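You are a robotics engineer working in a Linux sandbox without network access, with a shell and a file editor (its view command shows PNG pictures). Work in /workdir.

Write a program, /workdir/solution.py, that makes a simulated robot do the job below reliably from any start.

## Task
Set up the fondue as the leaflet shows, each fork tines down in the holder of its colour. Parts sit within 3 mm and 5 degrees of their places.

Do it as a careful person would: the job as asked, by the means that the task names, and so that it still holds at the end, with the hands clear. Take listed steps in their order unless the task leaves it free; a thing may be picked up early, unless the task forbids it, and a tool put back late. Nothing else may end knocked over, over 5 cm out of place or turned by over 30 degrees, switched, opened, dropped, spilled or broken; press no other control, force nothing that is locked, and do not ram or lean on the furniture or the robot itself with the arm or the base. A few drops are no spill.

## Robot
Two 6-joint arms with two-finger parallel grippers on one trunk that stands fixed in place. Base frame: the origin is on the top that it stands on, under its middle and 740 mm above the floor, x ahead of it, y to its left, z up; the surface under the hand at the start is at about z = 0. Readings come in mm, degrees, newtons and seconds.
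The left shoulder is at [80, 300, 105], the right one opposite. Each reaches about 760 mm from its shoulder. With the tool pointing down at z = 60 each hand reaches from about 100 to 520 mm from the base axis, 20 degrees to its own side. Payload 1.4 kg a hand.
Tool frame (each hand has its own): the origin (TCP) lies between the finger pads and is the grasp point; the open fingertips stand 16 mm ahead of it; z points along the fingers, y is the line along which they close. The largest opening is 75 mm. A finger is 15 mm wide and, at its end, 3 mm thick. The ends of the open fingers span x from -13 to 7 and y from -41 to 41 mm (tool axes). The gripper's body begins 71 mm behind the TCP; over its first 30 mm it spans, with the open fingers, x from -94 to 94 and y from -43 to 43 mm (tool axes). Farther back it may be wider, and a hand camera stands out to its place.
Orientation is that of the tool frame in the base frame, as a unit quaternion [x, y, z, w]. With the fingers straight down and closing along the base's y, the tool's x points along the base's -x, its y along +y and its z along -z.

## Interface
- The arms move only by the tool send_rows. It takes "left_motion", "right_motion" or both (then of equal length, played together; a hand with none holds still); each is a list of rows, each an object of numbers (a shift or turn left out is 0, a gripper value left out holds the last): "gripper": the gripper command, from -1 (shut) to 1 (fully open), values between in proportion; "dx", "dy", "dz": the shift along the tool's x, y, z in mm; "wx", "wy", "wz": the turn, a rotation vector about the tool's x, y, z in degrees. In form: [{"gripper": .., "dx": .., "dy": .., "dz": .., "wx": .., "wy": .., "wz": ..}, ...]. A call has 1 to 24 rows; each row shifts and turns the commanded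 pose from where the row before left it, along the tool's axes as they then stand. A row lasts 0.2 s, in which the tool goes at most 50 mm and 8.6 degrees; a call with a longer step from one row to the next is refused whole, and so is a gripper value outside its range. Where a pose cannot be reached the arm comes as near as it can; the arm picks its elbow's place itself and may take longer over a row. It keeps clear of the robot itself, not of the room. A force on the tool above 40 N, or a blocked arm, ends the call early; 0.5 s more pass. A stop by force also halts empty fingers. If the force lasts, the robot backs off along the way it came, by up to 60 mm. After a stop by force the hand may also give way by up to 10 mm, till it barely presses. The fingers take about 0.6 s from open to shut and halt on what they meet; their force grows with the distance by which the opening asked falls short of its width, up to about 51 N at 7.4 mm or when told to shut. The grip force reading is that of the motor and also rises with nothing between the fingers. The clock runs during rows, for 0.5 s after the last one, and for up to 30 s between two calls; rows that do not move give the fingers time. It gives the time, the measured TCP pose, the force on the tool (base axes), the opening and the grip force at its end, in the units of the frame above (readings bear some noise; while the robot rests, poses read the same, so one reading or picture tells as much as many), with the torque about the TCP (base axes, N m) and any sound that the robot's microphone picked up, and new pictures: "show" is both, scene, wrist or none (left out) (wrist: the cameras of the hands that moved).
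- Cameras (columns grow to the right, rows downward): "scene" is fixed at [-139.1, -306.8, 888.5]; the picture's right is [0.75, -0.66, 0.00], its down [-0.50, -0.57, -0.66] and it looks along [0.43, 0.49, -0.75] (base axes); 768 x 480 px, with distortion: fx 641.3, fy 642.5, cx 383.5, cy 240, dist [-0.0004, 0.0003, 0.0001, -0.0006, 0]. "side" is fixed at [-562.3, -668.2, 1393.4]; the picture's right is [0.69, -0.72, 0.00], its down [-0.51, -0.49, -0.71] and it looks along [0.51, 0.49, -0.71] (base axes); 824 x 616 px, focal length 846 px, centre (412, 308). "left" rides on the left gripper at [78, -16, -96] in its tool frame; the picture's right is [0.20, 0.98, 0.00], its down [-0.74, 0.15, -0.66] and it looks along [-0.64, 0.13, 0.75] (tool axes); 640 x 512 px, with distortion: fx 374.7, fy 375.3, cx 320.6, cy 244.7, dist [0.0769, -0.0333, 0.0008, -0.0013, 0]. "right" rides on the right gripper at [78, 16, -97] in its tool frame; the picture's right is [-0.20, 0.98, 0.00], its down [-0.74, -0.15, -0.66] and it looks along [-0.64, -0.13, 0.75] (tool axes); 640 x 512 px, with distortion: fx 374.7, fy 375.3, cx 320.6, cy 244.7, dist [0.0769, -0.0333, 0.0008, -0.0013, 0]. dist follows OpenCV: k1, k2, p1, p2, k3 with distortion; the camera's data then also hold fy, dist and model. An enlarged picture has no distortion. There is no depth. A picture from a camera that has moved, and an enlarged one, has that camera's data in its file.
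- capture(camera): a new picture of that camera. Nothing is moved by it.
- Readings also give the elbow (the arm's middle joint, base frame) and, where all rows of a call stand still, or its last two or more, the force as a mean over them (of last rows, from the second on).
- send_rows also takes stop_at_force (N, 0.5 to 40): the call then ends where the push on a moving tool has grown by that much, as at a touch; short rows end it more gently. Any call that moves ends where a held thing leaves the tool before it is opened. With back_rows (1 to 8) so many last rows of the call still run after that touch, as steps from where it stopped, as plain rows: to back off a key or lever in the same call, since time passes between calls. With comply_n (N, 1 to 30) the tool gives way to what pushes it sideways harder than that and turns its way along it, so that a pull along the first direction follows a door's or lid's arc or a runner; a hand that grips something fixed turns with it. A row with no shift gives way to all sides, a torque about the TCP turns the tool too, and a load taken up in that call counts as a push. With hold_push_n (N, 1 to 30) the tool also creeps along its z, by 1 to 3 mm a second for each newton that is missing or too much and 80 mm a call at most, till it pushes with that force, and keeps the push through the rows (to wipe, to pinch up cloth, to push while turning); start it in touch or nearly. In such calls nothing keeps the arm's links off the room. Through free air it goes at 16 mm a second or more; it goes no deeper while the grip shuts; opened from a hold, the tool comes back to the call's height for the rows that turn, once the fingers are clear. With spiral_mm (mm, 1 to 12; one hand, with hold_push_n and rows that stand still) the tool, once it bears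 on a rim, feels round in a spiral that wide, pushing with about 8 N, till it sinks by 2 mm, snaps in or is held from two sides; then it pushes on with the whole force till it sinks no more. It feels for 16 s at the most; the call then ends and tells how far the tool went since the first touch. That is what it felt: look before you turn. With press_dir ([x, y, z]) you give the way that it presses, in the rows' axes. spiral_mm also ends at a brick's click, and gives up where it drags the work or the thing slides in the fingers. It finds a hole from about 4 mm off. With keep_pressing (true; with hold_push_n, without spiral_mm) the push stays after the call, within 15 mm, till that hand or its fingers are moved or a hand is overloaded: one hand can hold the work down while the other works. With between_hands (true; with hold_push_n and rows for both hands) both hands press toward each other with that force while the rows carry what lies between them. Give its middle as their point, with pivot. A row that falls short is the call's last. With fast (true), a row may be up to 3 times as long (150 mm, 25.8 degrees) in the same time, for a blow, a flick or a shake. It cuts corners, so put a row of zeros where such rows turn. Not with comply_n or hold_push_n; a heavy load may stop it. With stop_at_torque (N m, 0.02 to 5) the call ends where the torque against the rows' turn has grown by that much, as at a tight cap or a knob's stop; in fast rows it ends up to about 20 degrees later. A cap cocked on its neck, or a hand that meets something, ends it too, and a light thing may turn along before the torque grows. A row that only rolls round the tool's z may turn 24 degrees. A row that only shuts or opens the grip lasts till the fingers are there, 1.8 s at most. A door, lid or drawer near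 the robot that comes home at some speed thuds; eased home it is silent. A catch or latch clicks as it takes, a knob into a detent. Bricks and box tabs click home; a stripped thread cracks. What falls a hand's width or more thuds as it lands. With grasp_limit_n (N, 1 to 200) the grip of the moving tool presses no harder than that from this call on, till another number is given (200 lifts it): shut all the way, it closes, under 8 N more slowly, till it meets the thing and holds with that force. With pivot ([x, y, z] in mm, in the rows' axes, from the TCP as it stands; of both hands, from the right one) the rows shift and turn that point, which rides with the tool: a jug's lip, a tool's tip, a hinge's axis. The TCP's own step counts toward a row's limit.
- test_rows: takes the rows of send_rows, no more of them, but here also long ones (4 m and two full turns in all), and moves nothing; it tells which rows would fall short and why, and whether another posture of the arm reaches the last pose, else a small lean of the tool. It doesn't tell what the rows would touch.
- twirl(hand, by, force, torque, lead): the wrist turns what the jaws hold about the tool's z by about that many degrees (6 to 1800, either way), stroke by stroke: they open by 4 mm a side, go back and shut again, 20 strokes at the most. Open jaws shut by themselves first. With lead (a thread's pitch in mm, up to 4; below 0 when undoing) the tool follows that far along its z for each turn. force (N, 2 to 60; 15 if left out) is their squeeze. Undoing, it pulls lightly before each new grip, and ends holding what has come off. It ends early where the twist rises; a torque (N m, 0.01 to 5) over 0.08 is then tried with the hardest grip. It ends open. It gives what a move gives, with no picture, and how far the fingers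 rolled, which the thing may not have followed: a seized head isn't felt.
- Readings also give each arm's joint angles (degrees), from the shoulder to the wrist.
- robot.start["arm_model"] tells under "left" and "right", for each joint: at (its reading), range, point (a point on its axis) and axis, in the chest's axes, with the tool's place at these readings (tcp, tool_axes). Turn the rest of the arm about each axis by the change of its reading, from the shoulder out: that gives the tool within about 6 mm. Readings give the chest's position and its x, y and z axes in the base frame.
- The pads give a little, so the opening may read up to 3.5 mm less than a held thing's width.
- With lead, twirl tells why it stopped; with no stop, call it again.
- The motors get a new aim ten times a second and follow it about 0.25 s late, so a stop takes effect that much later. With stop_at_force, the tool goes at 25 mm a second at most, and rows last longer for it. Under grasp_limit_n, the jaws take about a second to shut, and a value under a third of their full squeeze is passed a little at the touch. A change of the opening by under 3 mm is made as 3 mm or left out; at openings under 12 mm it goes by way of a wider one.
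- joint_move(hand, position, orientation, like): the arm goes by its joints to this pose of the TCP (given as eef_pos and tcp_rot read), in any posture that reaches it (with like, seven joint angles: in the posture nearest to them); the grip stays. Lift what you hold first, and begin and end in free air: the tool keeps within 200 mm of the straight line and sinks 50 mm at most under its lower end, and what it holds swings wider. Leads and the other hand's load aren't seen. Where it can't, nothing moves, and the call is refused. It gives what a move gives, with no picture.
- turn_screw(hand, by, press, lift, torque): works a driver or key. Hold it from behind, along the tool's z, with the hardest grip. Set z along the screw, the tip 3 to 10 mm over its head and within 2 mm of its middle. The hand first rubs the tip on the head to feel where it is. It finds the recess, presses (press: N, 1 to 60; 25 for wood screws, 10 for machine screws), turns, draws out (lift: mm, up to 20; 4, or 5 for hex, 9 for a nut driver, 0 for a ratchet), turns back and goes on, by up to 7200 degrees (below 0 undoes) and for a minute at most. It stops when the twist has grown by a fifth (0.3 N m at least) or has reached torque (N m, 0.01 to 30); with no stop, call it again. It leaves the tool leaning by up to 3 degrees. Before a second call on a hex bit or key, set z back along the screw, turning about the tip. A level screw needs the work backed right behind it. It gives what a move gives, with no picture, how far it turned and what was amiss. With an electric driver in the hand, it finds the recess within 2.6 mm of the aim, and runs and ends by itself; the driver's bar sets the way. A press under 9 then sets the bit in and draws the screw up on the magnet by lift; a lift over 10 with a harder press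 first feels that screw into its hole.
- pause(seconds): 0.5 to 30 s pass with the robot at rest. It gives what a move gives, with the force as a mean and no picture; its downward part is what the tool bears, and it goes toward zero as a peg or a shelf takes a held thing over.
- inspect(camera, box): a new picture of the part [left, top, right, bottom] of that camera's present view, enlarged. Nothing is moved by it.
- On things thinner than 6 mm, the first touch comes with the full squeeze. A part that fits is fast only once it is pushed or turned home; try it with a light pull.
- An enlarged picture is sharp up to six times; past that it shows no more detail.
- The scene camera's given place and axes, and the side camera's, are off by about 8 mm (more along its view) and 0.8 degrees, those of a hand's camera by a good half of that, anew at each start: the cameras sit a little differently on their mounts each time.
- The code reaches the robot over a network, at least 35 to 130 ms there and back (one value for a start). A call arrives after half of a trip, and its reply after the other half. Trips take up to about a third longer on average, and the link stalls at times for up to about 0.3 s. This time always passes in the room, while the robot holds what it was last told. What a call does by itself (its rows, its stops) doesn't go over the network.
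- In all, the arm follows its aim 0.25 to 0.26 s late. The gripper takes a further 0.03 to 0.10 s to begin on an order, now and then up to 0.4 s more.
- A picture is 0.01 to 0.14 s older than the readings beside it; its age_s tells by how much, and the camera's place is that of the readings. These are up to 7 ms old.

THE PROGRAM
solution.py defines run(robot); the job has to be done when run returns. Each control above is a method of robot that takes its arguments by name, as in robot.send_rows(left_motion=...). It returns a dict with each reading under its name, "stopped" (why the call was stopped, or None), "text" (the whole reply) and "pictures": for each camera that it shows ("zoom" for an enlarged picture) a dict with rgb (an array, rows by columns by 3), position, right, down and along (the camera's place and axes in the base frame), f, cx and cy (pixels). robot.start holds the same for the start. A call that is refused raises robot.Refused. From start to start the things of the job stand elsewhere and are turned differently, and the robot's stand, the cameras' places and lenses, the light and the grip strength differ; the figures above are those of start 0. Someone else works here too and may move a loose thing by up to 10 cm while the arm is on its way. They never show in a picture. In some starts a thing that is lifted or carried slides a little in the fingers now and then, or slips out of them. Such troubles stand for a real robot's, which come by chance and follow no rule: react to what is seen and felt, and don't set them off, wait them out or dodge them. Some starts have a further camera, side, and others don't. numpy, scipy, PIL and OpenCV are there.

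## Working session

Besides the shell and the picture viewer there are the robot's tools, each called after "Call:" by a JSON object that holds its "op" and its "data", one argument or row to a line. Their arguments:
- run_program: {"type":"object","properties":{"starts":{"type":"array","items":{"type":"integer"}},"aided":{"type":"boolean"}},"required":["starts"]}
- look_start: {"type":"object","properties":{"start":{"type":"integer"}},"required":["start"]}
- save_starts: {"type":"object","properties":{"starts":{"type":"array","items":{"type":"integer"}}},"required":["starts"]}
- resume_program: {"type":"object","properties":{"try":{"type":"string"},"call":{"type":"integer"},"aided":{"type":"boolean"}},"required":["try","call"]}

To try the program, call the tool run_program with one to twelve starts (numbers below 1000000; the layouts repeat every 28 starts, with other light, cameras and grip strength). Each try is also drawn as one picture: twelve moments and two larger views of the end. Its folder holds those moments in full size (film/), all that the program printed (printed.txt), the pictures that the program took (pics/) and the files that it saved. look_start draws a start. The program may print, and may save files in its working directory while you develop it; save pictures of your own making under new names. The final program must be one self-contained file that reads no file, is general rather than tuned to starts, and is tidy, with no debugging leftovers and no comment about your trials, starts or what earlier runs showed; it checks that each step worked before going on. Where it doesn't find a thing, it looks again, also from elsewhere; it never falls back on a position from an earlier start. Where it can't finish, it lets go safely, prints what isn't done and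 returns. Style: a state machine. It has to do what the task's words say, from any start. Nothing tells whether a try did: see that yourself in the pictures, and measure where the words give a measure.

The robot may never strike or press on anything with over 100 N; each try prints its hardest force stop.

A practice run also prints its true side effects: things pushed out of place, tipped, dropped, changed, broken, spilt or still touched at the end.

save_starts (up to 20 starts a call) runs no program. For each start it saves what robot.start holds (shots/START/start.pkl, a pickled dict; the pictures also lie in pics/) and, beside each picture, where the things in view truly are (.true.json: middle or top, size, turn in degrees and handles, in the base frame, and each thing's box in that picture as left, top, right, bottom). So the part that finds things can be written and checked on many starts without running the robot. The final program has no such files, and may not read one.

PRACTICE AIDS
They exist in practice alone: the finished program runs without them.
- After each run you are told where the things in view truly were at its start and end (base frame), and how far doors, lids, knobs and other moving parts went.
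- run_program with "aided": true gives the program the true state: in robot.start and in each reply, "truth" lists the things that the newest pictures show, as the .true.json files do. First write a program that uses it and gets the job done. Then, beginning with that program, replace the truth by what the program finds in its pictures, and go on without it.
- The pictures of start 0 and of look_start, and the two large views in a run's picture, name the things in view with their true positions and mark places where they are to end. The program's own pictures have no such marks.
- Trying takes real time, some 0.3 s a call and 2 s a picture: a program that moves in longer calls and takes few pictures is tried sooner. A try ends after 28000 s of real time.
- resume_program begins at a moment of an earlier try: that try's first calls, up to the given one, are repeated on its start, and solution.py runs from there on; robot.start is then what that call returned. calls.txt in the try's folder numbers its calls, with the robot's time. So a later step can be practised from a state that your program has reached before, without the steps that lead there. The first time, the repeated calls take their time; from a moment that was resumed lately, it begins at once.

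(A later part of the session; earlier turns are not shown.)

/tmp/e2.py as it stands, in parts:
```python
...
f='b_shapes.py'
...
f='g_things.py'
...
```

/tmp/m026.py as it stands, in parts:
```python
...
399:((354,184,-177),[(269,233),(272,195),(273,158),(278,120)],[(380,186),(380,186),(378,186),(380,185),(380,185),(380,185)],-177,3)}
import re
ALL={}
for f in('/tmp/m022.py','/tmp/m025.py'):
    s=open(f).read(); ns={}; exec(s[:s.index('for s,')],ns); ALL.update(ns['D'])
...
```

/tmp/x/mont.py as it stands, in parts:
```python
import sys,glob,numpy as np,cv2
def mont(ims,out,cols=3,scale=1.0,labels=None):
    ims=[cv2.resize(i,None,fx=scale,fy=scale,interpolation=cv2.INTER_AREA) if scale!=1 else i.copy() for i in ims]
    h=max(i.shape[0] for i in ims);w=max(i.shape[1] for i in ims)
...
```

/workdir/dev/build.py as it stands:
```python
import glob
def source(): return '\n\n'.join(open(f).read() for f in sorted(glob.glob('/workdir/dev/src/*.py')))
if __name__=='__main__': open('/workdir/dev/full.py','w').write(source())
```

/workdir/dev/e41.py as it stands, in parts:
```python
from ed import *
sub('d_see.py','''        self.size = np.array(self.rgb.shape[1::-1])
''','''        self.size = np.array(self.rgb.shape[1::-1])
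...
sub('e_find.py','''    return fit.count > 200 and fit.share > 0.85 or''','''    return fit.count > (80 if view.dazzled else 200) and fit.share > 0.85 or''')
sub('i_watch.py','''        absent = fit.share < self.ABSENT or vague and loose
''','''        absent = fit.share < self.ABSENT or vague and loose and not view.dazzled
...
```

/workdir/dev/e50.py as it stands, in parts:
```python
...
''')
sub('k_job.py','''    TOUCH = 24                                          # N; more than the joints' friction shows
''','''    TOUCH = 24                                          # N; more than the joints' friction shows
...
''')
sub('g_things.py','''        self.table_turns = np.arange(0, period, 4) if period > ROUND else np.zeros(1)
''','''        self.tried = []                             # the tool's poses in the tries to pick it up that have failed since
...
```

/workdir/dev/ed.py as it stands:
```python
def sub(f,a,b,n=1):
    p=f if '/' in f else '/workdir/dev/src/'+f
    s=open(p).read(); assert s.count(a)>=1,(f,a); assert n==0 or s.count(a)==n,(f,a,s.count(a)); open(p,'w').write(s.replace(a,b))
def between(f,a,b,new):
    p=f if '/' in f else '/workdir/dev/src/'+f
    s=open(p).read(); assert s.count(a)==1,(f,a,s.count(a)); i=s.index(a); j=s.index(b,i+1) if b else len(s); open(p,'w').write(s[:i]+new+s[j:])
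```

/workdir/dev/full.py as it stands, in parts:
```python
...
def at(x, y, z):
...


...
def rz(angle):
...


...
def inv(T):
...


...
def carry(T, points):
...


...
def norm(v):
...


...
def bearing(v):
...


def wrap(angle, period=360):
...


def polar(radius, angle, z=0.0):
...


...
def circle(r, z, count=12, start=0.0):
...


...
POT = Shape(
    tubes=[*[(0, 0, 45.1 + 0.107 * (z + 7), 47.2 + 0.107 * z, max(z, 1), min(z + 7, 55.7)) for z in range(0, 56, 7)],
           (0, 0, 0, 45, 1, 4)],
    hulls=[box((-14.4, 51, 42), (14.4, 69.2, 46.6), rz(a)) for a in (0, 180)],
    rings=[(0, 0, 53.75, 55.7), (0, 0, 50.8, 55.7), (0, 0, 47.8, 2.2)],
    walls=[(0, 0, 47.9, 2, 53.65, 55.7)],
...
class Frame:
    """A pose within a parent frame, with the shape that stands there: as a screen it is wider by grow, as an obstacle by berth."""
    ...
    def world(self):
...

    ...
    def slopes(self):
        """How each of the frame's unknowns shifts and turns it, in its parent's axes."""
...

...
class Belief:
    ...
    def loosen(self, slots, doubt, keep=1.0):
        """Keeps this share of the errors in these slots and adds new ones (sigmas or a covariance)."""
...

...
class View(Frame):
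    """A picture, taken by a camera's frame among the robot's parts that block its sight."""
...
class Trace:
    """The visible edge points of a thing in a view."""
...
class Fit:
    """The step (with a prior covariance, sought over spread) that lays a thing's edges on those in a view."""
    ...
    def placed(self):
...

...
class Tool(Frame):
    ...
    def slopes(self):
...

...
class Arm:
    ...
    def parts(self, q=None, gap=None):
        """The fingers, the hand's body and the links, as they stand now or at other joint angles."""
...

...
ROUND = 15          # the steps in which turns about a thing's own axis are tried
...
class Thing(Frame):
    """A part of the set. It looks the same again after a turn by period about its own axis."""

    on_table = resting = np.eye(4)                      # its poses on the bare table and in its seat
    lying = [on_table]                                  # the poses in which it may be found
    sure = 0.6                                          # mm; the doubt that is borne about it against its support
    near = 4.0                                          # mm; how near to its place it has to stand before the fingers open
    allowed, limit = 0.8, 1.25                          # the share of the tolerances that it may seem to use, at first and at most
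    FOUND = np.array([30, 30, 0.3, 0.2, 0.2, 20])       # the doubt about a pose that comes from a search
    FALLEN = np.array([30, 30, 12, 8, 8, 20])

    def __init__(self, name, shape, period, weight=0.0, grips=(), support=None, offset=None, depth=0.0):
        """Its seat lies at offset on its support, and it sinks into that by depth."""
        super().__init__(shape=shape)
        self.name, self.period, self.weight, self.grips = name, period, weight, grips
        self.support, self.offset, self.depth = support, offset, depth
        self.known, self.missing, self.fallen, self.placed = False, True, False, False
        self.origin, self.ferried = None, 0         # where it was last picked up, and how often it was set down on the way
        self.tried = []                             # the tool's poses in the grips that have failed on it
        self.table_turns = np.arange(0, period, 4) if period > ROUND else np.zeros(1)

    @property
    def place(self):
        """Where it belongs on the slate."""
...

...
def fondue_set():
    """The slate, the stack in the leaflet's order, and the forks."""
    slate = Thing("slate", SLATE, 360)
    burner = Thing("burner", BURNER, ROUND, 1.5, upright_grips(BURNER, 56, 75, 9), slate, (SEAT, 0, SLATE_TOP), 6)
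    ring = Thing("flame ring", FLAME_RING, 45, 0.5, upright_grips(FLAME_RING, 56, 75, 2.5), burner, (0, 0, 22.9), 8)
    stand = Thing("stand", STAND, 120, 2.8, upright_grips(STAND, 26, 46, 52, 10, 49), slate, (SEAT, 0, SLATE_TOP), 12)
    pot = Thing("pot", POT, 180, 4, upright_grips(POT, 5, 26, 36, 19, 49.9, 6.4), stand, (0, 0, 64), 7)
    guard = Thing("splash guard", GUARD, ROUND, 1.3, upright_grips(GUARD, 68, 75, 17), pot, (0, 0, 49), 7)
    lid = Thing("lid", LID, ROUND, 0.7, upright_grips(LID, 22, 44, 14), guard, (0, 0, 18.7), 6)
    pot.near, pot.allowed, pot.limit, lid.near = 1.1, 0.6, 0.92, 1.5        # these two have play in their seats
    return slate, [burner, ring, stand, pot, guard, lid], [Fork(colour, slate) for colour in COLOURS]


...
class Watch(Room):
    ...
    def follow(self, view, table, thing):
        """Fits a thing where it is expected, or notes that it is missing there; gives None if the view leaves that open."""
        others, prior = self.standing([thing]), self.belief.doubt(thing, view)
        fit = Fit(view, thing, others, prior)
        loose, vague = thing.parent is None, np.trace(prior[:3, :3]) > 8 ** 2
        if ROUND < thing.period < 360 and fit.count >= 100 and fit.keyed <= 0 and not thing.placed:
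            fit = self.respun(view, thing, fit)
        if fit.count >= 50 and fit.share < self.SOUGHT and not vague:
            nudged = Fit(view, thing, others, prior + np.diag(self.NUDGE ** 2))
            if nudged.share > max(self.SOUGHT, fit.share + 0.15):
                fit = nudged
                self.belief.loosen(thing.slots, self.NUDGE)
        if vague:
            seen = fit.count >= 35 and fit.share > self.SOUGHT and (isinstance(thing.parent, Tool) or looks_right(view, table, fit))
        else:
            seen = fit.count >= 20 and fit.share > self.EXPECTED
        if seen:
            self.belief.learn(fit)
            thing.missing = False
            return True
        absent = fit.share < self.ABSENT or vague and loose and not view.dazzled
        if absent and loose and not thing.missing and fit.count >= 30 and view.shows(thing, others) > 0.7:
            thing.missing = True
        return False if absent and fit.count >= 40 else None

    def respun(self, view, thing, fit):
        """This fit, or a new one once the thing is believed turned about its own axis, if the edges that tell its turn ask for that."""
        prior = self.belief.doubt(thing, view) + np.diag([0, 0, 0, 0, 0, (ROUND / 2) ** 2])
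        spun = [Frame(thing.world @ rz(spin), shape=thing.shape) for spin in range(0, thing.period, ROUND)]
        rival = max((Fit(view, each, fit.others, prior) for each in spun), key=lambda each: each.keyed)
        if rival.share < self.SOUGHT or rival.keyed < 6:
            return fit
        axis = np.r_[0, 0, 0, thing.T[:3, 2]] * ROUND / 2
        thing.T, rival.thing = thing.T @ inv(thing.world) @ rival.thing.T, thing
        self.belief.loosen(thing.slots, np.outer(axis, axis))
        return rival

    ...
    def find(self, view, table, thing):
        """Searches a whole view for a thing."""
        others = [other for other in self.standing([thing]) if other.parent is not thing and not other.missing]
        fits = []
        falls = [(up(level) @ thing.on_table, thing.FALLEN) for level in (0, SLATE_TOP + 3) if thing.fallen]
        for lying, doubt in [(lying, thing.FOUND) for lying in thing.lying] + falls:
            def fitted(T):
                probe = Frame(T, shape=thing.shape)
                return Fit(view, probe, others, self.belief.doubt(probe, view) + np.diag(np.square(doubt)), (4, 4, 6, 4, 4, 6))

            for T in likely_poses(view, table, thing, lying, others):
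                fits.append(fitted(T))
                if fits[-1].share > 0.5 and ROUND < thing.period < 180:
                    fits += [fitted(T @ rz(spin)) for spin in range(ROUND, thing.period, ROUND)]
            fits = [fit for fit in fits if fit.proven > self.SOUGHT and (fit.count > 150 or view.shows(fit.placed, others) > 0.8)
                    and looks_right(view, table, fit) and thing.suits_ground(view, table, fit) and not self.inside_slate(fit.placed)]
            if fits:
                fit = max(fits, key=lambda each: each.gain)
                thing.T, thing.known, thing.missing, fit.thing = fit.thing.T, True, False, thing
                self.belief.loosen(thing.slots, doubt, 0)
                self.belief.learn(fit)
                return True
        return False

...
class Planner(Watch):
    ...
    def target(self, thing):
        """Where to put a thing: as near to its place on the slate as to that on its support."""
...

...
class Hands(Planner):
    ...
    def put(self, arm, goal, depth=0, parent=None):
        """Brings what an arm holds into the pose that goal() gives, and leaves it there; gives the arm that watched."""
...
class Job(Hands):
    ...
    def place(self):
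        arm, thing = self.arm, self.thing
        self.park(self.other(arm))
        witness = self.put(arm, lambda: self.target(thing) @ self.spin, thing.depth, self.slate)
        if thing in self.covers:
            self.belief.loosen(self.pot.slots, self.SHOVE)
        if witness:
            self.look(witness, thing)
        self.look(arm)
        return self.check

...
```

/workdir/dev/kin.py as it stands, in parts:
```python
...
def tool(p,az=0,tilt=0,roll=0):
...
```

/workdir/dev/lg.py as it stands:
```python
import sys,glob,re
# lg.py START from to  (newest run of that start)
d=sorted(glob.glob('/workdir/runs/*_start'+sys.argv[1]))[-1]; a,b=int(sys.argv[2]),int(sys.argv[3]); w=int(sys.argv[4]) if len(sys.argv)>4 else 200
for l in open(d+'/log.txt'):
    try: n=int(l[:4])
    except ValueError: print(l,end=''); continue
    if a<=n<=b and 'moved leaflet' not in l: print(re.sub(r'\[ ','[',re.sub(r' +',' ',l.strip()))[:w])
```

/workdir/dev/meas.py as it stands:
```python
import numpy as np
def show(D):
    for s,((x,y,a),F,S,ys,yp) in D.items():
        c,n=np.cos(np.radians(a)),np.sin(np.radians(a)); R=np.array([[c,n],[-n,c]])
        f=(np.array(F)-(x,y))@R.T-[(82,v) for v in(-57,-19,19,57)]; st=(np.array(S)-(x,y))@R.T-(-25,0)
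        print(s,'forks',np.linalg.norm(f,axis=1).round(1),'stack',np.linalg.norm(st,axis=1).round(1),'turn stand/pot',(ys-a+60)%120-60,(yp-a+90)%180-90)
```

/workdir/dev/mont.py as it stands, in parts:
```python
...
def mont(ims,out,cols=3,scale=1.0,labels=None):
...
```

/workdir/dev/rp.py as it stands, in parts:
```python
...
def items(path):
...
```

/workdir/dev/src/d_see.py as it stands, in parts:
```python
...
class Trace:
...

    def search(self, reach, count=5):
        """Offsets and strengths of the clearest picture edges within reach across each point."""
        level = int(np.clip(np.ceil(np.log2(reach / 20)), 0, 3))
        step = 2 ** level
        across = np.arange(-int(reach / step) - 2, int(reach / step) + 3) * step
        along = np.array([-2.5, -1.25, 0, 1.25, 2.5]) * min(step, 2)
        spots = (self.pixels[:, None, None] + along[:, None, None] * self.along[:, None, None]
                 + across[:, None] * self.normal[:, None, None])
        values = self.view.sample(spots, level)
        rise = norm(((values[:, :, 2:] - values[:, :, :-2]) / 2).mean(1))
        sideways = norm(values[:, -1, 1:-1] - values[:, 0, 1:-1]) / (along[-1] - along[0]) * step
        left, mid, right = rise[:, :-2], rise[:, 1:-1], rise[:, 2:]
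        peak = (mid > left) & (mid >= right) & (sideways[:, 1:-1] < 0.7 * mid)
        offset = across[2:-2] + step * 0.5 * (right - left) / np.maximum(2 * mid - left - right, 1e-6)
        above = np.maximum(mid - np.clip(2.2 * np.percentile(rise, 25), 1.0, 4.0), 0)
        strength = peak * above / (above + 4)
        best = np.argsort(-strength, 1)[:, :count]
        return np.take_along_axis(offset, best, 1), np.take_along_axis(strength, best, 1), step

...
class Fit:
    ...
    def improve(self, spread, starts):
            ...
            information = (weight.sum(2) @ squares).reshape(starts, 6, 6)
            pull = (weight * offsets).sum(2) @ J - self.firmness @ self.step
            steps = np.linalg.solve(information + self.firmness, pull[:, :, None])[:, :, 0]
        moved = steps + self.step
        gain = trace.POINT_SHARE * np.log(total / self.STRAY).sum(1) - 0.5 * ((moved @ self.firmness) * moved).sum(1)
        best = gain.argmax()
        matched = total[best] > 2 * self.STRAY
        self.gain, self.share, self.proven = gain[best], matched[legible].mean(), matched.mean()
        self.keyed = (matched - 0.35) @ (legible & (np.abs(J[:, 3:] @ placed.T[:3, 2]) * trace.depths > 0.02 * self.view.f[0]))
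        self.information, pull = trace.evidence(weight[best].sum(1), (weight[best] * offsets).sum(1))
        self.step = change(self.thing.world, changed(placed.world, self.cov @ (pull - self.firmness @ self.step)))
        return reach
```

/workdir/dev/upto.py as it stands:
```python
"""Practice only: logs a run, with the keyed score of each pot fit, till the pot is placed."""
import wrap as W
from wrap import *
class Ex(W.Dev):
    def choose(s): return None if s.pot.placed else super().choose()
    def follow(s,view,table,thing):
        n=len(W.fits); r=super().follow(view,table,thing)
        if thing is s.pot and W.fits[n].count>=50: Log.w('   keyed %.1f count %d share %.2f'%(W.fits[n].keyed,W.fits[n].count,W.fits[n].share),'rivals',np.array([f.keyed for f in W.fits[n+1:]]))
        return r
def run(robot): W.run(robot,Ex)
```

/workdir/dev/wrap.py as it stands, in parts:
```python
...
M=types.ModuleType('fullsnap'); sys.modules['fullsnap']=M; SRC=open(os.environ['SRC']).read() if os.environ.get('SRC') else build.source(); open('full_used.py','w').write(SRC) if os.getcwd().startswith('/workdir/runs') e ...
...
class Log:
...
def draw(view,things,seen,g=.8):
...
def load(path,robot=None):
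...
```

```bash
cd /workdir/dev; sed -n 1,45p src/e_find.py; grep -n -A12 "^POT" src/b_shapes.py; grep -n -A32 "^class Shape" src/a_geom.py; python lg.py 430 202 296 175 | grep -v keyed | head -48
```

```text
# ---------------------------------------------------------------- finding a thing anywhere on the table

# Each colour's ranges of brightness, of red over green and of green over blue, as logarithms against the table's own.
TINTS = {"dark": ((-9, -0.35), (-0.2, 0.22), (-0.2, 0.22)), "plain": ((-9, 9), (-0.2, 0.22), (-0.25, 0.25)),
         "white": ((0.08, 9), (-0.15, 0.15), (-0.15, 0.15)), "cream": ((-0.6, 9), (0, 0.22), (0.02, 0.32)),
         "red": ((-9, 9), (0.25, 9), (-0.15, 0.4)), "brass": ((-9, 9), (0, 0.5), (0.35, 9)),
         "yellow": ((-0.45, 9), (-0.15, 0.35), (0.4, 9)), "green": ((-9, 9), (-9, -0.25), (0.15, 9)),
         "blue": ((-9, 9), (-9, 0), (-9, -0.28)), "table": ((-0.42, 0.22), (-0.1, 0.1), (-0.13, 0.13))}
TABLE_STEP, TABLE_SIZE = 20.0, (34, 62)
TABLE = np.column_stack(grid(*map(np.arange, TABLE_SIZE), [0])) * TABLE_STEP + (40, -440, 0)
CELL = 3.0


def has_colour(values, table, colour):
    if colour == "painted":
        return np.any([has_colour(values, table, each) for each in COLOURS], 0)
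    if colour.startswith("not "):
        return ~has_colour(values, table, colour[4:])
    ratios = (values / table) ** 2
    tint = np.log(np.stack([ratios.mean(-1), ratios[..., 0] / ratios[..., 1], ratios[..., 1] / ratios[..., 2]], -1))
    low, high = np.transpose(TINTS[colour])
    return ((tint > low) & (tint < high)).all(-1)


def looks_right(view, table, fit):
    """Whether a fit has edges enough to speak for itself, or else each visible group of marks has its colour; the first has to show."""
    if fit.count > (80 if view.dazzled else 200) and fit.share > 0.85:
        return True
    groups = [has_colour(view.colours(carry(fit.placed.world, points), fit.others), table, colour)
              for colour, points in fit.thing.shape.marks]
    return len(groups[0]) >= 3 and all(group.mean() >= 0.5 for group in groups if len(group) >= 3)


def likely_poses(view, table, thing, lying, others, count=3):
    """The shifts and turns of a lying pose with which a thing best matches a view's colours and the run of its edges."""
    eye = view.world[:3, 3]
    spots = TABLE[view.sees(TABLE) & (norm(TABLE - eye) < 1.9 * view.f[0])]
    if len(spots) < 4:
        return []
    turns = rz(thing.table_turns) @ lying
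    above = carry(inv(lying), 1000 * UP)
    edges, tangents, _ = thing.shape.edges(above, thing.shape.radius / 7)
    shown = ~thing.shape.hides(edges, above, -0.25) & (np.abs(tangents @ unit(above)) < 0.2)
    edges, tangents = carry(turns, edges[shown]), tangents[shown] @ turns[:, :3, :3].swapaxes(1, 2)
    margin = int(norm(edges[0, :, :2]).max() / CELL) + 6
60:POT = Shape(
61-    tubes=[*[(0, 0, 45.1 + 0.107 * (z + 7), 47.2 + 0.107 * z, max(z, 1), min(z + 7, 55.7)) for z in range(0, 56, 7)],
62-           (0, 0, 0, 45, 1, 4)],
63-    hulls=[box((-14.4, 51, 42), (14.4, 69.2, 46.6), rz(a)) for a in (0, 180)],
64-    rings=[(0, 0, 53.75, 55.7), (0, 0, 50.8, 55.7), (0, 0, 47.8, 2.2)],
65-    walls=[(0, 0, 47.9, 2, 53.65, 55.7)],
66-    lines=[carry(rz(a) @ up(z), ends) for a in (0, 180) for z in (41.8, 46.7)
67-           for ends in ([(-12, 69.3, 0), (12, 69.3, 0)], *[[(x, 54, 0), (x, 67, 0)] for x in (-14.5, 14.5)])],
68-    marks=[("cream", circle(32, 56.1)), ("red", circle(52.2, 56.1)), ("red", np.column_stack(grid([-8, 8], [-62, 62], [48])))])
69-
70-GUARD = Shape(
71-    tubes=[(0, 0, 31.8, 34, 14, 24), (0, 0, 45, 56, 6.9, 8.9), (0, 0, 40, 47, 9, 11.5), (0, 0, 34, 40, 11.5, 14),
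72-           (0, 0, 47, 49, 0.5, 7)],
145:class Shape:
146-    """A thing's solids (upright tubes and convex hulls), the edges that a camera sees on it, and its colours."""
147-
148-    def __init__(self, tubes=(), hulls=(), rings=(), walls=(), lines=(), marks=(), blur=0.0):
149-        self.blur = blur                                        # mm by which gloss may shift an edge
150-        self.tubes = np.array(tubes, float).reshape(-1, 6)      # x, y, inner r, outer r, low z, high z
151-        self.hulls = [np.array(h, float) for h in hulls]
152-        self.planes = [np.unique(ConvexHull(h).equations.round(5), axis=0) for h in self.hulls]
153-        self.rings = list(rings)                                # x, y, r, z
154-        self.walls = list(walls)                                # x, y, low r, low z, high r, high z
155-        self.lines = [np.array(ends, float) for ends in lines]
156-        self.marks = [(colour, np.array(points, float).reshape(-1, 3)) for colour, points in marks]
157-        bounds = self.hulls + [box((x - r, y - r, a), (x + r, y + r, b)) for x, y, _, r, a, b in self.tubes]
158-        self.low, self.high = np.vstack(bounds).min(0), np.vstack(bounds).max(0)
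159-        self.middle, self.radius = (self.low + self.high) / 2, norm(self.high - self.low) / 2
160-
161-    def edges(self, eye, spacing):
162-        """Points on the edges as seen from eye, in the shape's own frame, their tangents, and the stretch of edge that each is on."""
163-        points, tangents, stretches, lines = [], [], [], list(self.lines)
164-        for x, y, r, z in self.rings:
165-            angles = np.linspace(0, 360, max(8, int(2 * np.pi * r / spacing)), endpoint=False)
166-            points.append(polar(r, angles, z) + (x, y, 0))
167-            tangents.append(polar(1, angles + 90))
168-            stretches.append(10 * len(points) + angles // 90)
169-        for x, y, r0, z0, r1, z1 in self.walls:
170-            away, level_r = eye[:2] - (x, y), r0 + (r1 - r0) * (eye[2] - z0) / (z1 - z0)
171-            if norm(away) > 1.1 * abs(level_r):
172-                for sign in (1, -1):
173-                    angle = bearing(away) + sign * np.arccos(level_r / norm(away)) / RAD
174-                    lines.append((polar(r0, angle, z0) + (x, y, 0), polar(r1, angle, z1) + (x, y, 0)))
175-        for a, b in lines:
176-            count = max(2, int(norm(b - a) / spacing))
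177-            points.append(a + np.outer((np.arange(count) + 0.5) / count, b - a))
202 286 look l gap 23.4 stand 294/0.87 [-0.7 -1.7 -0.2 -0.4 0.4 -2.2]; err [-24.3 17.6 -0.3] tilt 0.8/1
202 286 PLACE stand
202 286 put left stand at [481.4 519. 14.3] q [22.6 11.7 114.2 3.7 1.9 3. ]
205 291 look l gap 23.4 slate 104/0.93; stand 294/0.84 [-0.1 -0.2 -0. -0.1 -0.1 -0. ]; err [-17.1 13.8 -0.4] tilt 0.7/1; serr [-14.7 17.1 0.2]; vg 0.53
206 292 app l z 41 err [-0.7 0.7 -5.5 0.3 0.7 0.6] trim [0.1 0.4 -4. 0.2 0.3 0.3] F [-1.2 0.9 -0.7]
207 293 app l z 37 err [-0.2 0.4 -1.5 0.3 0.5 0.5] trim [0.5 0.6 -5.2 0.3 0.6 0.5] F [-1.1 1.1 -0.1]
208 294 app l z 33 err [0.8 -0.3 -0.8 -0. 0.1 0.2] trim [1.2 0.4 -5.8 0.3 0.6 0.6] F [-0.2 2. 0.9]
210 295 look l gap 23.4 slate 195/0.90; stand 294/0.86 [0. -0. -0. -0. 0. -0.]; err [-17.7 13.7 -0.5] tilt 0.3/1; serr [-14.7 17. 0.3]; vg 0.43
211 296 app l z 29 err [-0.7 -0.6 -0.3 -0.1 0.1 0.1] trim [0.7 0.1 -5.9 0.2 0.7 0.7] F [-1.5 0.7 -0.7]
212 297 app l z 24 err [-1.4 -0.8 -2.3 -0.4 0.5 0. ] trim [0.4 -0.1 -6.8 0.1 0.8 0.7] F [-0.5 0.7 2.2]
213 298 app l z 19 err [-5.8 -3.8 -6.8 -1.1 1.6 -0.3] trim [-1.5 -1.3 -9.4 -0.2 1.3 0.6] F [-6.7 -2.4 2.7]
213 298 SETBACK place Setback the stand does not go down
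213 298 RECOVER stand
216 301 PLACE stand
216 301 put left stand at [481.5 519. 14.3] q [22.5 11.8 114.1 3.8 1.7 3. ]
219 303 look l gap 23.4 slate 120/0.92; stand 282/0.91 [-2.8 -1.9 -0.6 -1.4 2.2 0.1]; err [-17. 13.8 0.2] tilt 2.9/3; serr [-14.6 16.9 0.3]; vg 0.51
220 305 app l z 41 err [3.6 2.6 0.5 0.9 -0.5 -0.1] trim [2.2 1.3 0. 0.4 -0.2 -0. ] F [8. 2.4 -3.3]
221 306 app l z 37 err [-1.4 0.1 -5.8 0.2 0.7 0.1] trim [1.7 1.3 -4.1 0.5 0.1 -0. ] F [-0.2 -0.2 -1.1]
222 306 app l z 33 err [-0.8 -0.2 -1.1 0.1 0.5 0.1] trim [1.4 1. -5. 0.6 0.4 0.1] F [-1.5 -1.4 -0.9]
224 308 look l gap 23.4 slate 170/0.89; stand 281/0.93 [-0. -0.2 -0. -0. 0. -0.1]; err [-17.7 13.5 -0. ] tilt 0.6/1; serr [-14.6 16.8 0.3]; vg 0.42
225 309 app l z 29 err [-0.4 0.3 1. 0.2 0.3 0.3] trim [1.5 1.2 -4.4 0.7 0.5 0.2] F [-0.9 -0.6 0.6]
226 309 app l z 24 err [-2.7 -1.6 -2.2 -0.2 0.8 0.1] trim [0.7 0.6 -5.3 0.6 0.7 0.2] F [-1.1 0.3 2. ]
227 310 app l z 19 err [-5.6 -4.6 -6.4 -1.2 1.5 -0.1] trim [-1. -0.8 -7.7 0.3 1.1 0.2] F [-2. -0.7 3.3]
227 310 SETBACK place Setback the stand does not go down
227 310 RECOVER stand
230 314 PLACE stand
230 314 put left stand at [481.6 518.8 14.3] q [22.4 10.8 117. -0.7 1.4 3.3]
233 316 look l gap 23.4 slate 97/0.86; stand 303/0.87 [-1.3 -0.6 1.4 0.1 0.4 0.1]; err [-17.3 13.5 1.5] tilt 0.7/2; serr [-14.5 16.8 0.3]; vg 0.49
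234 317 app l z 41 err [0.5 -2.1 -7. -0.3 0.2 0.2] trim [0.5 -1.2 -4.8 -0.2 0.1 0.1] F [0.5 -1.2 0.3]
235 318 app l z 37 err [1.9 -1.2 -1. -0.1 0.2 0. ] trim [2. -2. -5.5 -0.2 0.2 0.1] F [0.1 0.5 0.6]
236 319 app l z 33 err [-1.4 0.7 -0.2 -0.1 0.4 0.3] trim [1.4 -1.5 -5.7 -0.3 0.4 0.2] F [-1.6 -1.5 0. ]
238 320 look l gap 23.4 slate 166/0.88; stand 306/0.89 [-0. -0.2 0. 0.1 0.1 -0. ]; err [-18.3 13.1 1.8] tilt 0.5/2; serr [-14.5 16.8 0.3]; vg 0.41
239 321 app l z 29 err [-0.5 1.8 -0.3 0.2 0.1 0.2] trim [1.2 -0.3 -5.9 -0.2 0.5 0.3] F [0.2 -0.2 -0.1]
241 323 app l z 41 err [-2.2 -0. 0.7 0.1 0.2 0.1] trim [-0.2 -0.4 -5.5 -0.1 0.5 0.4] F [2.6 0.5 -1.7]
242 324 app l z 37 err [2.4 -0. 2.9 0.5 -0.4 -0.2] trim [1.2 -0.7 -3.6 0.1 0.4 0.3] F [4.5 2. -1.5]
243 325 app l z 33 err [1.6 -0.5 0.1 0.3 -0.1 -0.1] trim [2.2 -1.2 -3.6 0.2 0.3 0.3] F [2.1 1.1 -0.9]
245 326 look l gap 23.4 slate 179/0.89; stand 306/0.92 [0. -0.1 -0. 0.1 0. -0. ]; err [-17.9 13.3 1.6] tilt 0.3/2; serr [-14.5 16.8 0.3]; vg 0.39
246 327 app l z 29 err [-1.4 2.3 -2.5 0. 0.3 0.3] trim [1.6 0.4 -5.5 0.2 0.5 0.4] F [-0.1 0.1 1. ]
248 329 app l z 41 err [-3.7 1.3 -0.1 -0.1 0.5 0.3] trim [-0.6 1.4 -5.5 0.2 0.7 0.6] F [3. 0.9 -2.1]
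249 330 app l z 37 err [2.3 1.5 3. 0.2 -0.4 0.1] trim [0.8 2.3 -3.5 0.3 0.5 0.6] F [3.2 1.3 -0.9]
250 331 app l z 33 err [1.2 -0.1 -0.4 0.1 -0.1 -0.1] trim [1.5 2.1 -3.8 0.4 0.5 0.6] F [-6. -2.6 -3.5]
252 332 look l gap 23.4 slate 183/0.89; stand 306/0.91 [0.1 -0.1 -0. 0. -0. -0. ]; err [-18.2 13.2 1.6] tilt 0.2/2; serr [-14.4 16.8 0.3]; vg 0.38
253 333 app l z 29 err [-0.8 -0.4 -1.2 0.1 -0.1 0. ] trim [0.9 1.8 -4.7 0.5 0.4 0.6] F [0.5 0.1 -0.2]
254 334 app l z 24 err [-2.8 -3.3 -4.1 -0.5 0.8 -0.3] trim [-0.1 0.6 -6.3 0.3 0.6 0.5] F [-0.7 -0.1 1.3]
255 335 app l z 19 err [-4.5 -4.8 -7.7 -1.3 1.4 -0.3] trim [-1.5 -0.9 -9.2 -0.1 1. 0.4] F [-3.1 -1.3 3.9]
255 335 SETBACK place Setback the stand does not go down
255 335 RECOVER stand
258 338 SET_DOWN stand
```

```bash
cd /workdir/dev; ls ../runs/030_start430/snap | tail -5; cat > k430.py <<'EOF'
import json,glob
from wrap import *
from mont import mont
import upto
Log.f=open('/dev/null','w')
J=load(sorted(glob.glob('../runs/030_start430/snap/*place.pkl'))[-1]); arm=J.arms[0]; pot=J.pot
d='/workdir/runs/029_start430/pics/'
def view(n):
    p=json.load(open(d+n+'_left.json')); p=dict(arm.lens); p['rgb']=cv2.imread(d+n+'_left.png')[...,::-1].copy()
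    return View(p,arm.camera,arm.parts())
wide=np.diag(np.square([3,3,3,3,3,3.])); T=None
v=view('295'); F=[Fit(v,Frame(pot.world@rz(s),shape=POT),[],np.diag(np.square([6,6,6,5,5,8.]))) for s in range(0,180,15)]
print([(round(f.keyed,1),round(f.share,2)) for f in F]); T=max(F,key=lambda f:f.keyed).placed.world
ims=[]
for n in ['277','282','287','295','301','306','314','322','327','334']:
    v=view(n); F=[Fit(v,Frame(T@rz(s),shape=POT),[],np.diag(np.square([1,1,1,1,1,7.5]))) for s in range(0,180,15)]
    f0=Fit(v,Frame(T,shape=POT),[],np.diag(np.square([1,1,1,1,1,1])))
    print(n,'%.1f'%f0.keyed,np.array([f.keyed for f in F]))
    if n in('287','306'):
        r=max(F[2:-1],key=lambda f:f.keyed)
        for f in(f0,r): t=f.placed; ims.append(draw(v,[t],[t])[:300,280:])
mont(ims,'a',4,1)
EOF
python k430.py
```

```text
0297_place.pkl
0325_check.pkl
0325_pick.pkl
0345_place.pkl
0414_check.pkl
[(np.float64(-7.2), np.float64(0.84)), (np.float64(-9.5), np.float64(0.83)), (np.float64(-10.2), np.float64(0.82)), (np.float64(-7.9), np.float64(0.83)), (np.float64(-8.9), np.float64(0.83)), (np.float64(-1.9), np.float64(0.87)), (np.float64(0.2), np.float64(0.91)), (np.float64(0.0), np.float64(0.92)), (np.float64(-0.0), np.float64(0.92)), (np.float64(-1.5), np.float64(0.9)), (np.float64(10.1), np.float64(0.89)), (np.float64(10.1), np.float64(0.89))]
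277 12.1 [ 12.1 -11.6  -9.9 -11.5 -10.2 -10.9  -5.9  -2.8   0.    0.   -0.8  -0.8]
282 2.1 [  2.1  -8.1 -10.2  -4.2  -2.8  -5.9  -2.3   0.9   0.    0.   -2.1  -5. ]
287 1.1 [ 2.1 -7.4 -9.9 -9.5 -8.2 11.1 10.1 -2.5  0.   0.  -2.5 -3.6]
295 10.1 [ 10.1 -10.2  -9.5  -9.5  -7.8  -7.2  -1.9  -0.1   0.   -0.3  -1.5  -2. ]
301 2.1 [  1.5  -6.4  -9.9 -10.5  -7.5  -2.2  -4.9  -0.8   0.    0.   -2.5  -3.6]
306 2.1 [ 2.1 -7.5 -9.9 -9.5 -6.2  9.1 -2.  -1.8  0.   0.  -2.1 -5. ]
314 9.1 [  8.1 -10.2  -9.5  -8.5  -2.2   4.1   5.1   0.8   0.   -0.3  -1.5  -3. ]
322 2.1 [ 2.1 -6.8 -8.9 -6.5 -1.8 -5.   0.1 -1.5  0.  -0.3 -2.5 -4.2]
327 1.1 [  1.1 -11.6  -9.9  -8.5 -10.2   9.1  -2.3  -3.2   0.    0.   -2.5  -4.3]
334 0.5 [  2.8  -5.4  -9.9  -8.5 -10.2  10.1  -1.9  -2.8   0.    0.   -0.8  -3.9]
```

View /workdir/view/a.png

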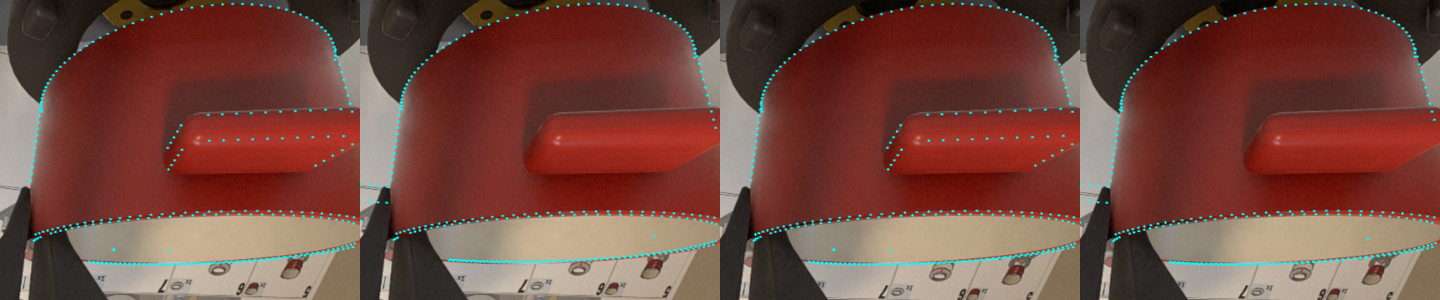

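```bash
cd /workdir/dev; cat > pb.py <<'EOF'
"""pot offsets in base axes (believed, true) at each check, from logs"""
import glob,re,numpy as np,collections
np.set_printoptions(precision=2,suppress=True,linewidth=200)
R=collections.defaultdict(list)
for f in sorted(glob.glob('/workdir/runs/0[23]0_start*/log.txt')+glob.glob('/workdir/runs/01[68]_start*/log.txt')):
    last=None; q=None
    for l in open(f):
        w=l.split()
        if len(w)>3 and w[2]=='PLACE': last=' '.join(w[3:])
        if len(w)>3 and w[2]=='REVIEW': last='review'
        if len(w)>5 and w[2]=='put' and w[4]=='pot':
            p=np.array(re.findall(r'\[(.*?)\]',l)[0].split(),float); u=p[:2]-(60,300 if w[3]=='left' else -300); u/=np.linalg.norm(u); q=np.array([u,[-u[1],u[0]]])
        if len(w)>3 and q is not None and (w[2]=='MISFIT' and w[3]=='pot' or w[2]=='release:' and last=='pot'):
            e=np.array(re.findall(r'\[(.*?)\]',l)[0].split(),float)[:2]
            if np.abs(e).max()<6: R[w[2]+' after '+last.split()[-1]].append(q@e)
for k,v in R.items(): v=np.array(v); print(k,len(v),'radial/tangential mean',v.mean(0),'sd',v.std(0))
EOF
python pb.py; python - <<'EOF'
import numpy as np,re
ALL={}
for f in('/tmp/m022.py','/tmp/m025.py'):
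    s=open(f).read(); ns={}; exec(s[:s.index('for s,')],ns); ALL.update(ns['D'])
s=open('/tmp/m026.py').read(); ns={}; exec(s[:s.index('import re')],ns); ALL.update(ns['D'])
s=open('/workdir/dev/m029.py').read(); ALL.update(eval(s[s.index('show({')+5:s.rindex(')')]))
P=[]
for s,((x,y,a),F,S,ys,yp) in ALL.items():
    seat=np.array([x,y])-25*np.array([np.cos(np.radians(a)),np.sin(np.radians(a))]); u=seat-(60,300); u/=np.linalg.norm(u)
    P.append((np.array(S)-seat)@np.array([u,[-u[1],u[0]]]).T)
P=np.array(P); print(len(P),'true radial/tangential mean',P.mean(0).round(2).tolist(),'\nsd',P.std(0).round(2).tolist())
EOF
```

```text
release: after pot 63 radial/tangential mean [0.42 0.24] sd [0.64 0.68]
MISFIT after pot 84 radial/tangential mean [ 0.23 -0.06] sd [0.78 0.69]
MISFIT after guard 66 radial/tangential mean [0.35 0.04] sd [0.72 0.83]
MISFIT after lid 60 radial/tangential mean [ 0.43 -0.15] sd [0.6  0.61]
MISFIT after review 58 radial/tangential mean [ 0.51 -0.13] sd [0.74 0.94]
48 true radial/tangential mean [[0.05, -0.09], [0.3, -0.15], [0.19, 0.07], [0.72, 0.26], [0.74, 0.27], [0.89, 0.18]] 
sd [[0.58, 0.57], [0.65, 0.63], [0.52, 0.41], [0.73, 0.69], [0.76, 0.7], [0.64, 0.66]]
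```

```bash
cd /workdir/dev; cat > e51.py <<'EOF'
from ed import *
sub('i_watch.py','''        if ROUND < thing.period < 360 and fit.count >= 100 and fit.keyed <= 0 and not thing.placed:
            fit = self.respun(view, thing, fit)
''','''        if ROUND < thing.period < 360 and fit.count >= 100 and not thing.placed:
            thing.keyed = np.clip(thing.keyed + fit.keyed, 0, 15)
            if fit.keyed <= 0:
                fit = self.respun(view, thing, fit)
''')
sub('i_watch.py','''rival.keyed < 6:''','''rival.keyed < max(thing.keyed, 6):''')
sub('i_watch.py','''        thing.T, rival.thing = thing.T @ inv(thing.world) @ rival.thing.T, thing
''','''        thing.T, thing.keyed, rival.thing = thing.T @ inv(thing.world) @ rival.thing.T, rival.keyed, thing
''')
sub('i_watch.py','''                thing.T, thing.known, thing.missing, fit.thing = fit.thing.T, True, False, thing
''','''                thing.T, thing.keyed, thing.known, thing.missing, fit.thing = fit.thing.T, fit.keyed, True, False, thing
''')
sub('g_things.py','''        self.table_turns = np.arange(0, period, 4) if period > ROUND else np.zeros(1)
''','''        self.keyed = 0.0                            # how much the latest pictures speak for its believed turn about its axis
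        self.table_turns = np.arange(0, period, 4) if period > ROUND else np.zeros(1)
''')
sub('g_things.py','''    allowed, limit = 0.8, 1.25 ''','''    creep = 0.0                                         # mm by which a soft wrist pushes it away from the arm in seating it
    allowed, limit = 0.8, 1.25 ''')
sub('g_things.py','''    pot.near, pot.allowed, pot.limit, lid.near = 1.1, 0.6, 0.92, 1.5        # these two have play in their seats
''','''    pot.near, lid.near = 1.1, 1.5           # these two have play in their seats
    pot.creep, pot.allowed, pot.limit = 0.6, 0.6, 0.92
''')
sub('k_job.py','''        witness = self.put(arm, lambda: self.target(thing) @ self.spin, thing.depth, self.slate)
''','''        short = at(*polar(thing.creep, bearing(arm.foot.world[:3, 3] - self.seat(thing)[:3, 3])))
        witness = self.put(arm, lambda: short @ self.target(thing) @ self.spin, thing.depth, self.slate)
''')
EOF
python e51.py; grep -n -A4 -E "^def (polar|bearing)" src/a_geom.py; python build.py; export OMP_NUM_THREADS=1 OPENBLAS_NUM_THREADS=1; awk 'length>140' full.py; python w1.py | tail -2; grep -E "put left pot|put left stand" /tmp/w1/log.txt | cut -c1-90
cat > k431.py <<'EOF'
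import glob,sys
from wrap import *
import upto
Log.f=sys.stdout
for keep in (True,False):
    J=load(sorted(glob.glob('../runs/030_start430/snap/*place.pkl'))[-1]); arm=J.arms[0]; pot=J.pot
    def view(n):
        p=dict(arm.lens); p['rgb']=cv2.imread('/workdir/runs/029_start430/pics/'+n+'_left.png')[...,::-1].copy()
        return View(p,arm.camera,arm.parts())
    v=view('295'); F=[Fit(v,Frame(pot.world@rz(s),shape=POT),[],np.diag(np.square([6,6,6,5,5,8.]))) for s in range(0,180,15)]
    pot.T=T0=inv(arm.tool.world)@max(F,key=lambda f:f.keyed).placed.world; pot.keyed=0; out=[]
    J.standing=lambda without=():[]
    for n in ['277','282','287','295','301','306','314','322','327','334']:
        if not keep: pot.keyed=0
        J.belief.loosen(pot.slots,np.array([1,1,1,.5,.5,.5])); v=view(n); M.Watch.follow(J,v,None,pot); out.append('%s:%.0f/%.0f'%(n,wrap(bearing((inv(T0)@pot.T)[:3,0]),180),pot.keyed))
    print(keep,*out)
EOF
python k431.py
```

```text
122:def bearing(v):
123-    return np.arctan2(v[..., 1], v[..., 0]) / RAD
124-
125-
126-def wrap(angle, period=360):
--
130:def polar(radius, angle, z=0.0):
131-    return np.stack(np.broadcast_arrays(radius * np.cos(angle * RAD), radius * np.sin(angle * RAD), z), -1)
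132-
133-
134-def grid(*axes):
The fondue is set up.
  58     0  put left stand at [424.74 237.94  14.  ] q [-17.8   14.01  98.    48.53  -4.68
  77     0  put left pot at [424.15 238.    78.  ] q [  2.6  -12.15 126.31  16.16   9.16  
True 277:-0/9 282:0/5 287:0/6 295:0/15 301:-0/15 306:0/15 314:-0/15 322:0/15 327:0/15 334:0/15
False 277:-0/9 282:0/0 287:0/1 295:0/10 301:-0/2 306:0/2 314:-0/9 322:0/2 327:0/1 334:0/2
```

```bash
cd /workdir/dev; python - <<'EOF'
s=open('k431.py').read()
s=s.replace("for keep in (True,False):","""_i=M.Fit.__init__
def init(s,view,thing,*a,**k):
    _i(s,view,thing,*a,**k)
    if hasattr(thing,'period'): s.keyed-=2.5
M.Fit.__init__=init
Log.f=open('/dev/null','w')
for keep,wrong in ((False,0),(True,0),(True,75),(True,120)):""").replace("pot.keyed=0; out=[]","pot.keyed=15*(wrong>0); out=[]; pot.T=T0@rz(wrong)").replace("print(keep,","print('memory',keep,'start error',wrong,")
open('k431.py','w').write(s)
EOF
python k431.py
```

```text
memory False start error 0 277:-0/7 282:0/0 287:74/11 295:0/10 301:-0/0 306:74/10 314:-0/9 322:0/0 327:71/9 334:72/7
memory True start error 0 277:-0/7 282:0/0 287:74/11 295:0/10 301:-0/10 306:74/10 314:-0/9 322:0/9 327:71/9 334:72/15
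memory True start error 75 277:-1/12 282:-1/4 287:74/11 295:0/10 301:-0/10 306:74/10 314:-0/10 322:0/10 327:71/9 334:72/15
memory True start error 120 277:-60/12 282:-60/10 287:74/11 295:0/10 301:-0/10 306:74/10 314:-0/9 322:0/9 327:71/9 334:72/15
```

```bash
cd /workdir/dev; cp old/src_v15/i_watch.py src/; python - <<'EOF'
from ed import *
sub('g_things.py','''        self.keyed = 0.0                            # how much the latest pictures speak for its believed turn about its axis
''','')
sub('d_see.py','''        self.keyed = (matched - 0.35) @ (legible & (np.abs(J[:, 3:] @ placed.T[:3, 2]) * trace.depths > 0.02 * self.view.f[0]))
''','''        self.keyed = (matched - 0.35) @ (legible & trace.telling(placed.T[:3, 2]))
''')
sub('d_see.py','''    def search(self, reach, count=5):
''','''    def telling(self, axis):
        """Which points would move if the thing spun about this axis, and lie clear of the edges that would not."""
        moving = np.abs(self.slopes[:, 3:] @ axis) * self.depths > 0.02 * self.view.f[0]
        return KDTree(self.pixels[~moving]).query(self.pixels)[0] > 5

    def search(self, reach, count=5):
''')
EOF
python build.py; export OMP_NUM_THREADS=1 OPENBLAS_NUM_THREADS=1; python k430.py | tail -10; python k431.py; python -c "
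from scipy.spatial import KDTree; import numpy as np; print(KDTree(np.zeros((0,2))).query(np.ones((3,2)))[0])"
```

```text
277 12.1 [ 12.1 -11.2  -9.5 -10.8  -8.8 -10.9  -4.5  -3.1   0.    0.   -0.8  -0.8]
282 2.1 [ 2.1 -8.1 -9.9 -4.5 -3.4 -5.9 -0.9  0.9  0.   0.  -1.8 -5. ]
287 1.1 [ 2.1 -7.4 -8.8 -9.2 -6.8 11.1 10.1 -1.5  0.   0.  -2.5 -3.2]
295 10.1 [ 10.1 -10.2  -8.8  -9.5  -6.1  -7.9  -0.5  -0.1   0.   -0.3  -1.5  -2.6]
301 2.1 [  1.5  -6.4  -9.2 -10.2  -6.1  -1.4  -3.5  -0.5   0.    0.   -2.5  -3.6]
306 2.1 [ 2.1 -7.5 -8.8 -9.5 -5.8  9.1 -0.2 -1.8  0.   0.  -2.1 -5. ]
314 9.1 [  8.1 -10.2  -9.2  -7.8  -1.4   3.5   4.5   1.5   0.   -0.3  -1.5  -2.6]
322 2.1 [ 2.1 -6.8 -9.2 -5.8 -2.1 -3.3  0.5 -2.1  0.  -0.3 -2.5 -3.9]
327 1.1 [  1.1 -11.2  -9.5  -7.8  -8.8   9.1  -0.9  -2.5   0.    0.   -2.5  -4.3]
334 0.5 [ 2.8 -5.4 -9.5 -7.8 -8.8 10.1 -0.5 -2.5  0.   0.  -0.8 -3.5]
memory False start error 0 277:-0/0 282:0/0 287:74/0 295:0/0 301:-0/0 306:74/0 314:-0/0 322:0/0 327:71/0 334:72/0
memory True start error 0 277:-0/0 282:0/0 287:74/0 295:0/0 301:-0/0 306:74/0 314:-0/0 322:0/0 327:71/0 334:72/0
memory True start error 75 277:-1/15 282:-1/15 287:74/15 295:0/15 301:-0/15 306:74/15 314:-0/15 322:0/15 327:71/15 334:72/15
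memory True start error 120 277:-1/15 282:-1/15 287:74/15 295:0/15 301:-0/15 306:74/15 314:-0/15 322:0/15 327:71/15 334:72/15
[inf inf inf]
```

```bash
cd /workdir/dev; python - <<'EOF'
s=open('k430.py').read()
s=s[:s.index("ims=[]")]+'''
v=view('287'); f=Fit(v,Frame(T@rz(75),shape=POT),[],np.diag(np.square([1,1,1,1,1,7.5]))); t=f.placed
tr=Trace(v,t,[t]); k=tr.telling(t.T[:3,2]); print(f.keyed,k.sum()); print(np.c_[tr.pixels,carry(inv(t.world),tr.points),tr.stretches][k])
im=cv2.resize(v.rgb[170:300,260:520],None,fx=4,fy=4,interpolation=cv2.INTER_CUBIC)
for p,kk in zip(tr.pixels,k): cv2.circle(im,tuple(((p-(260,170)+.5)*4).astype(int).tolist()),3,(255,255,0) if kk else (0,255,255),-1)
mont([im],'a',1,1)
'''
open('k432.py','w').write(s)
EOF
python k432.py | tail -n +2
```

```text
11.100000000000001 34
[[573.9 236.2  14.5  63.1  46.7  90. ]
 [257.  204.1  10.8 -69.3  41.8 100. ]
 [257.2 202.4   8.4 -69.3  41.8 100. ]
 [257.3 200.7   6.  -69.3  41.8 100. ]
 [257.5 198.9   3.6 -69.3  41.8 100. ]
 [257.7 197.    1.2 -69.3  41.8 100. ]
 [257.9 195.1  -1.2 -69.3  41.8 100. ]
 [258.1 193.1  -3.6 -69.3  41.8 100. ]
 [258.3 191.   -6.  -69.3  41.8 100. ]
 [258.5 188.8  -8.4 -69.3  41.8 100. ]
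 [258.7 186.5 -10.8 -69.3  41.8 100. ]
 [306.5 186.3 -14.5 -55.3  41.8 120. ]
 [297.9 185.7 -14.5 -57.9  41.8 120. ]
 [289.2 185.  -14.5 -60.5  41.8 120. ]
 [280.4 184.4 -14.5 -63.1  41.8 120. ]
 [271.5 183.7 -14.5 -65.7  41.8 120. ]
 [256.5 217.5  10.8 -69.3  46.7 130. ]
 [256.7 216.1   8.4 -69.3  46.7 130. ]
 [256.8 214.6   6.  -69.3  46.7 130. ]
 [257.  213.    3.6 -69.3  46.7 130. ]
 [257.1 211.4   1.2 -69.3  46.7 130. ]
 [257.3 209.8  -1.2 -69.3  46.7 130. ]
 [257.5 208.   -3.6 -69.3  46.7 130. ]
 [257.7 206.2  -6.  -69.3  46.7 130. ]
 [257.9 204.3  -8.4 -69.3  46.7 130. ]
 [258.1 202.4 -10.8 -69.3  46.7 130. ]
 [280.5 221.   14.5 -60.5  46.7 140. ]
 [273.4 220.6  14.5 -63.1  46.7 140. ]
 [266.3 220.2  14.5 -65.7  46.7 140. ]
 [306.2 202.3 -14.5 -55.3  46.7 150. ]
 [297.5 201.7 -14.5 -57.9  46.7 150. ]
 [288.8 201.2 -14.5 -60.5  46.7 150. ]
 [279.9 200.6 -14.5 -63.1  46.7 150. ]
 [271.  200.  -14.5 -65.7  46.7 150. ]]
```

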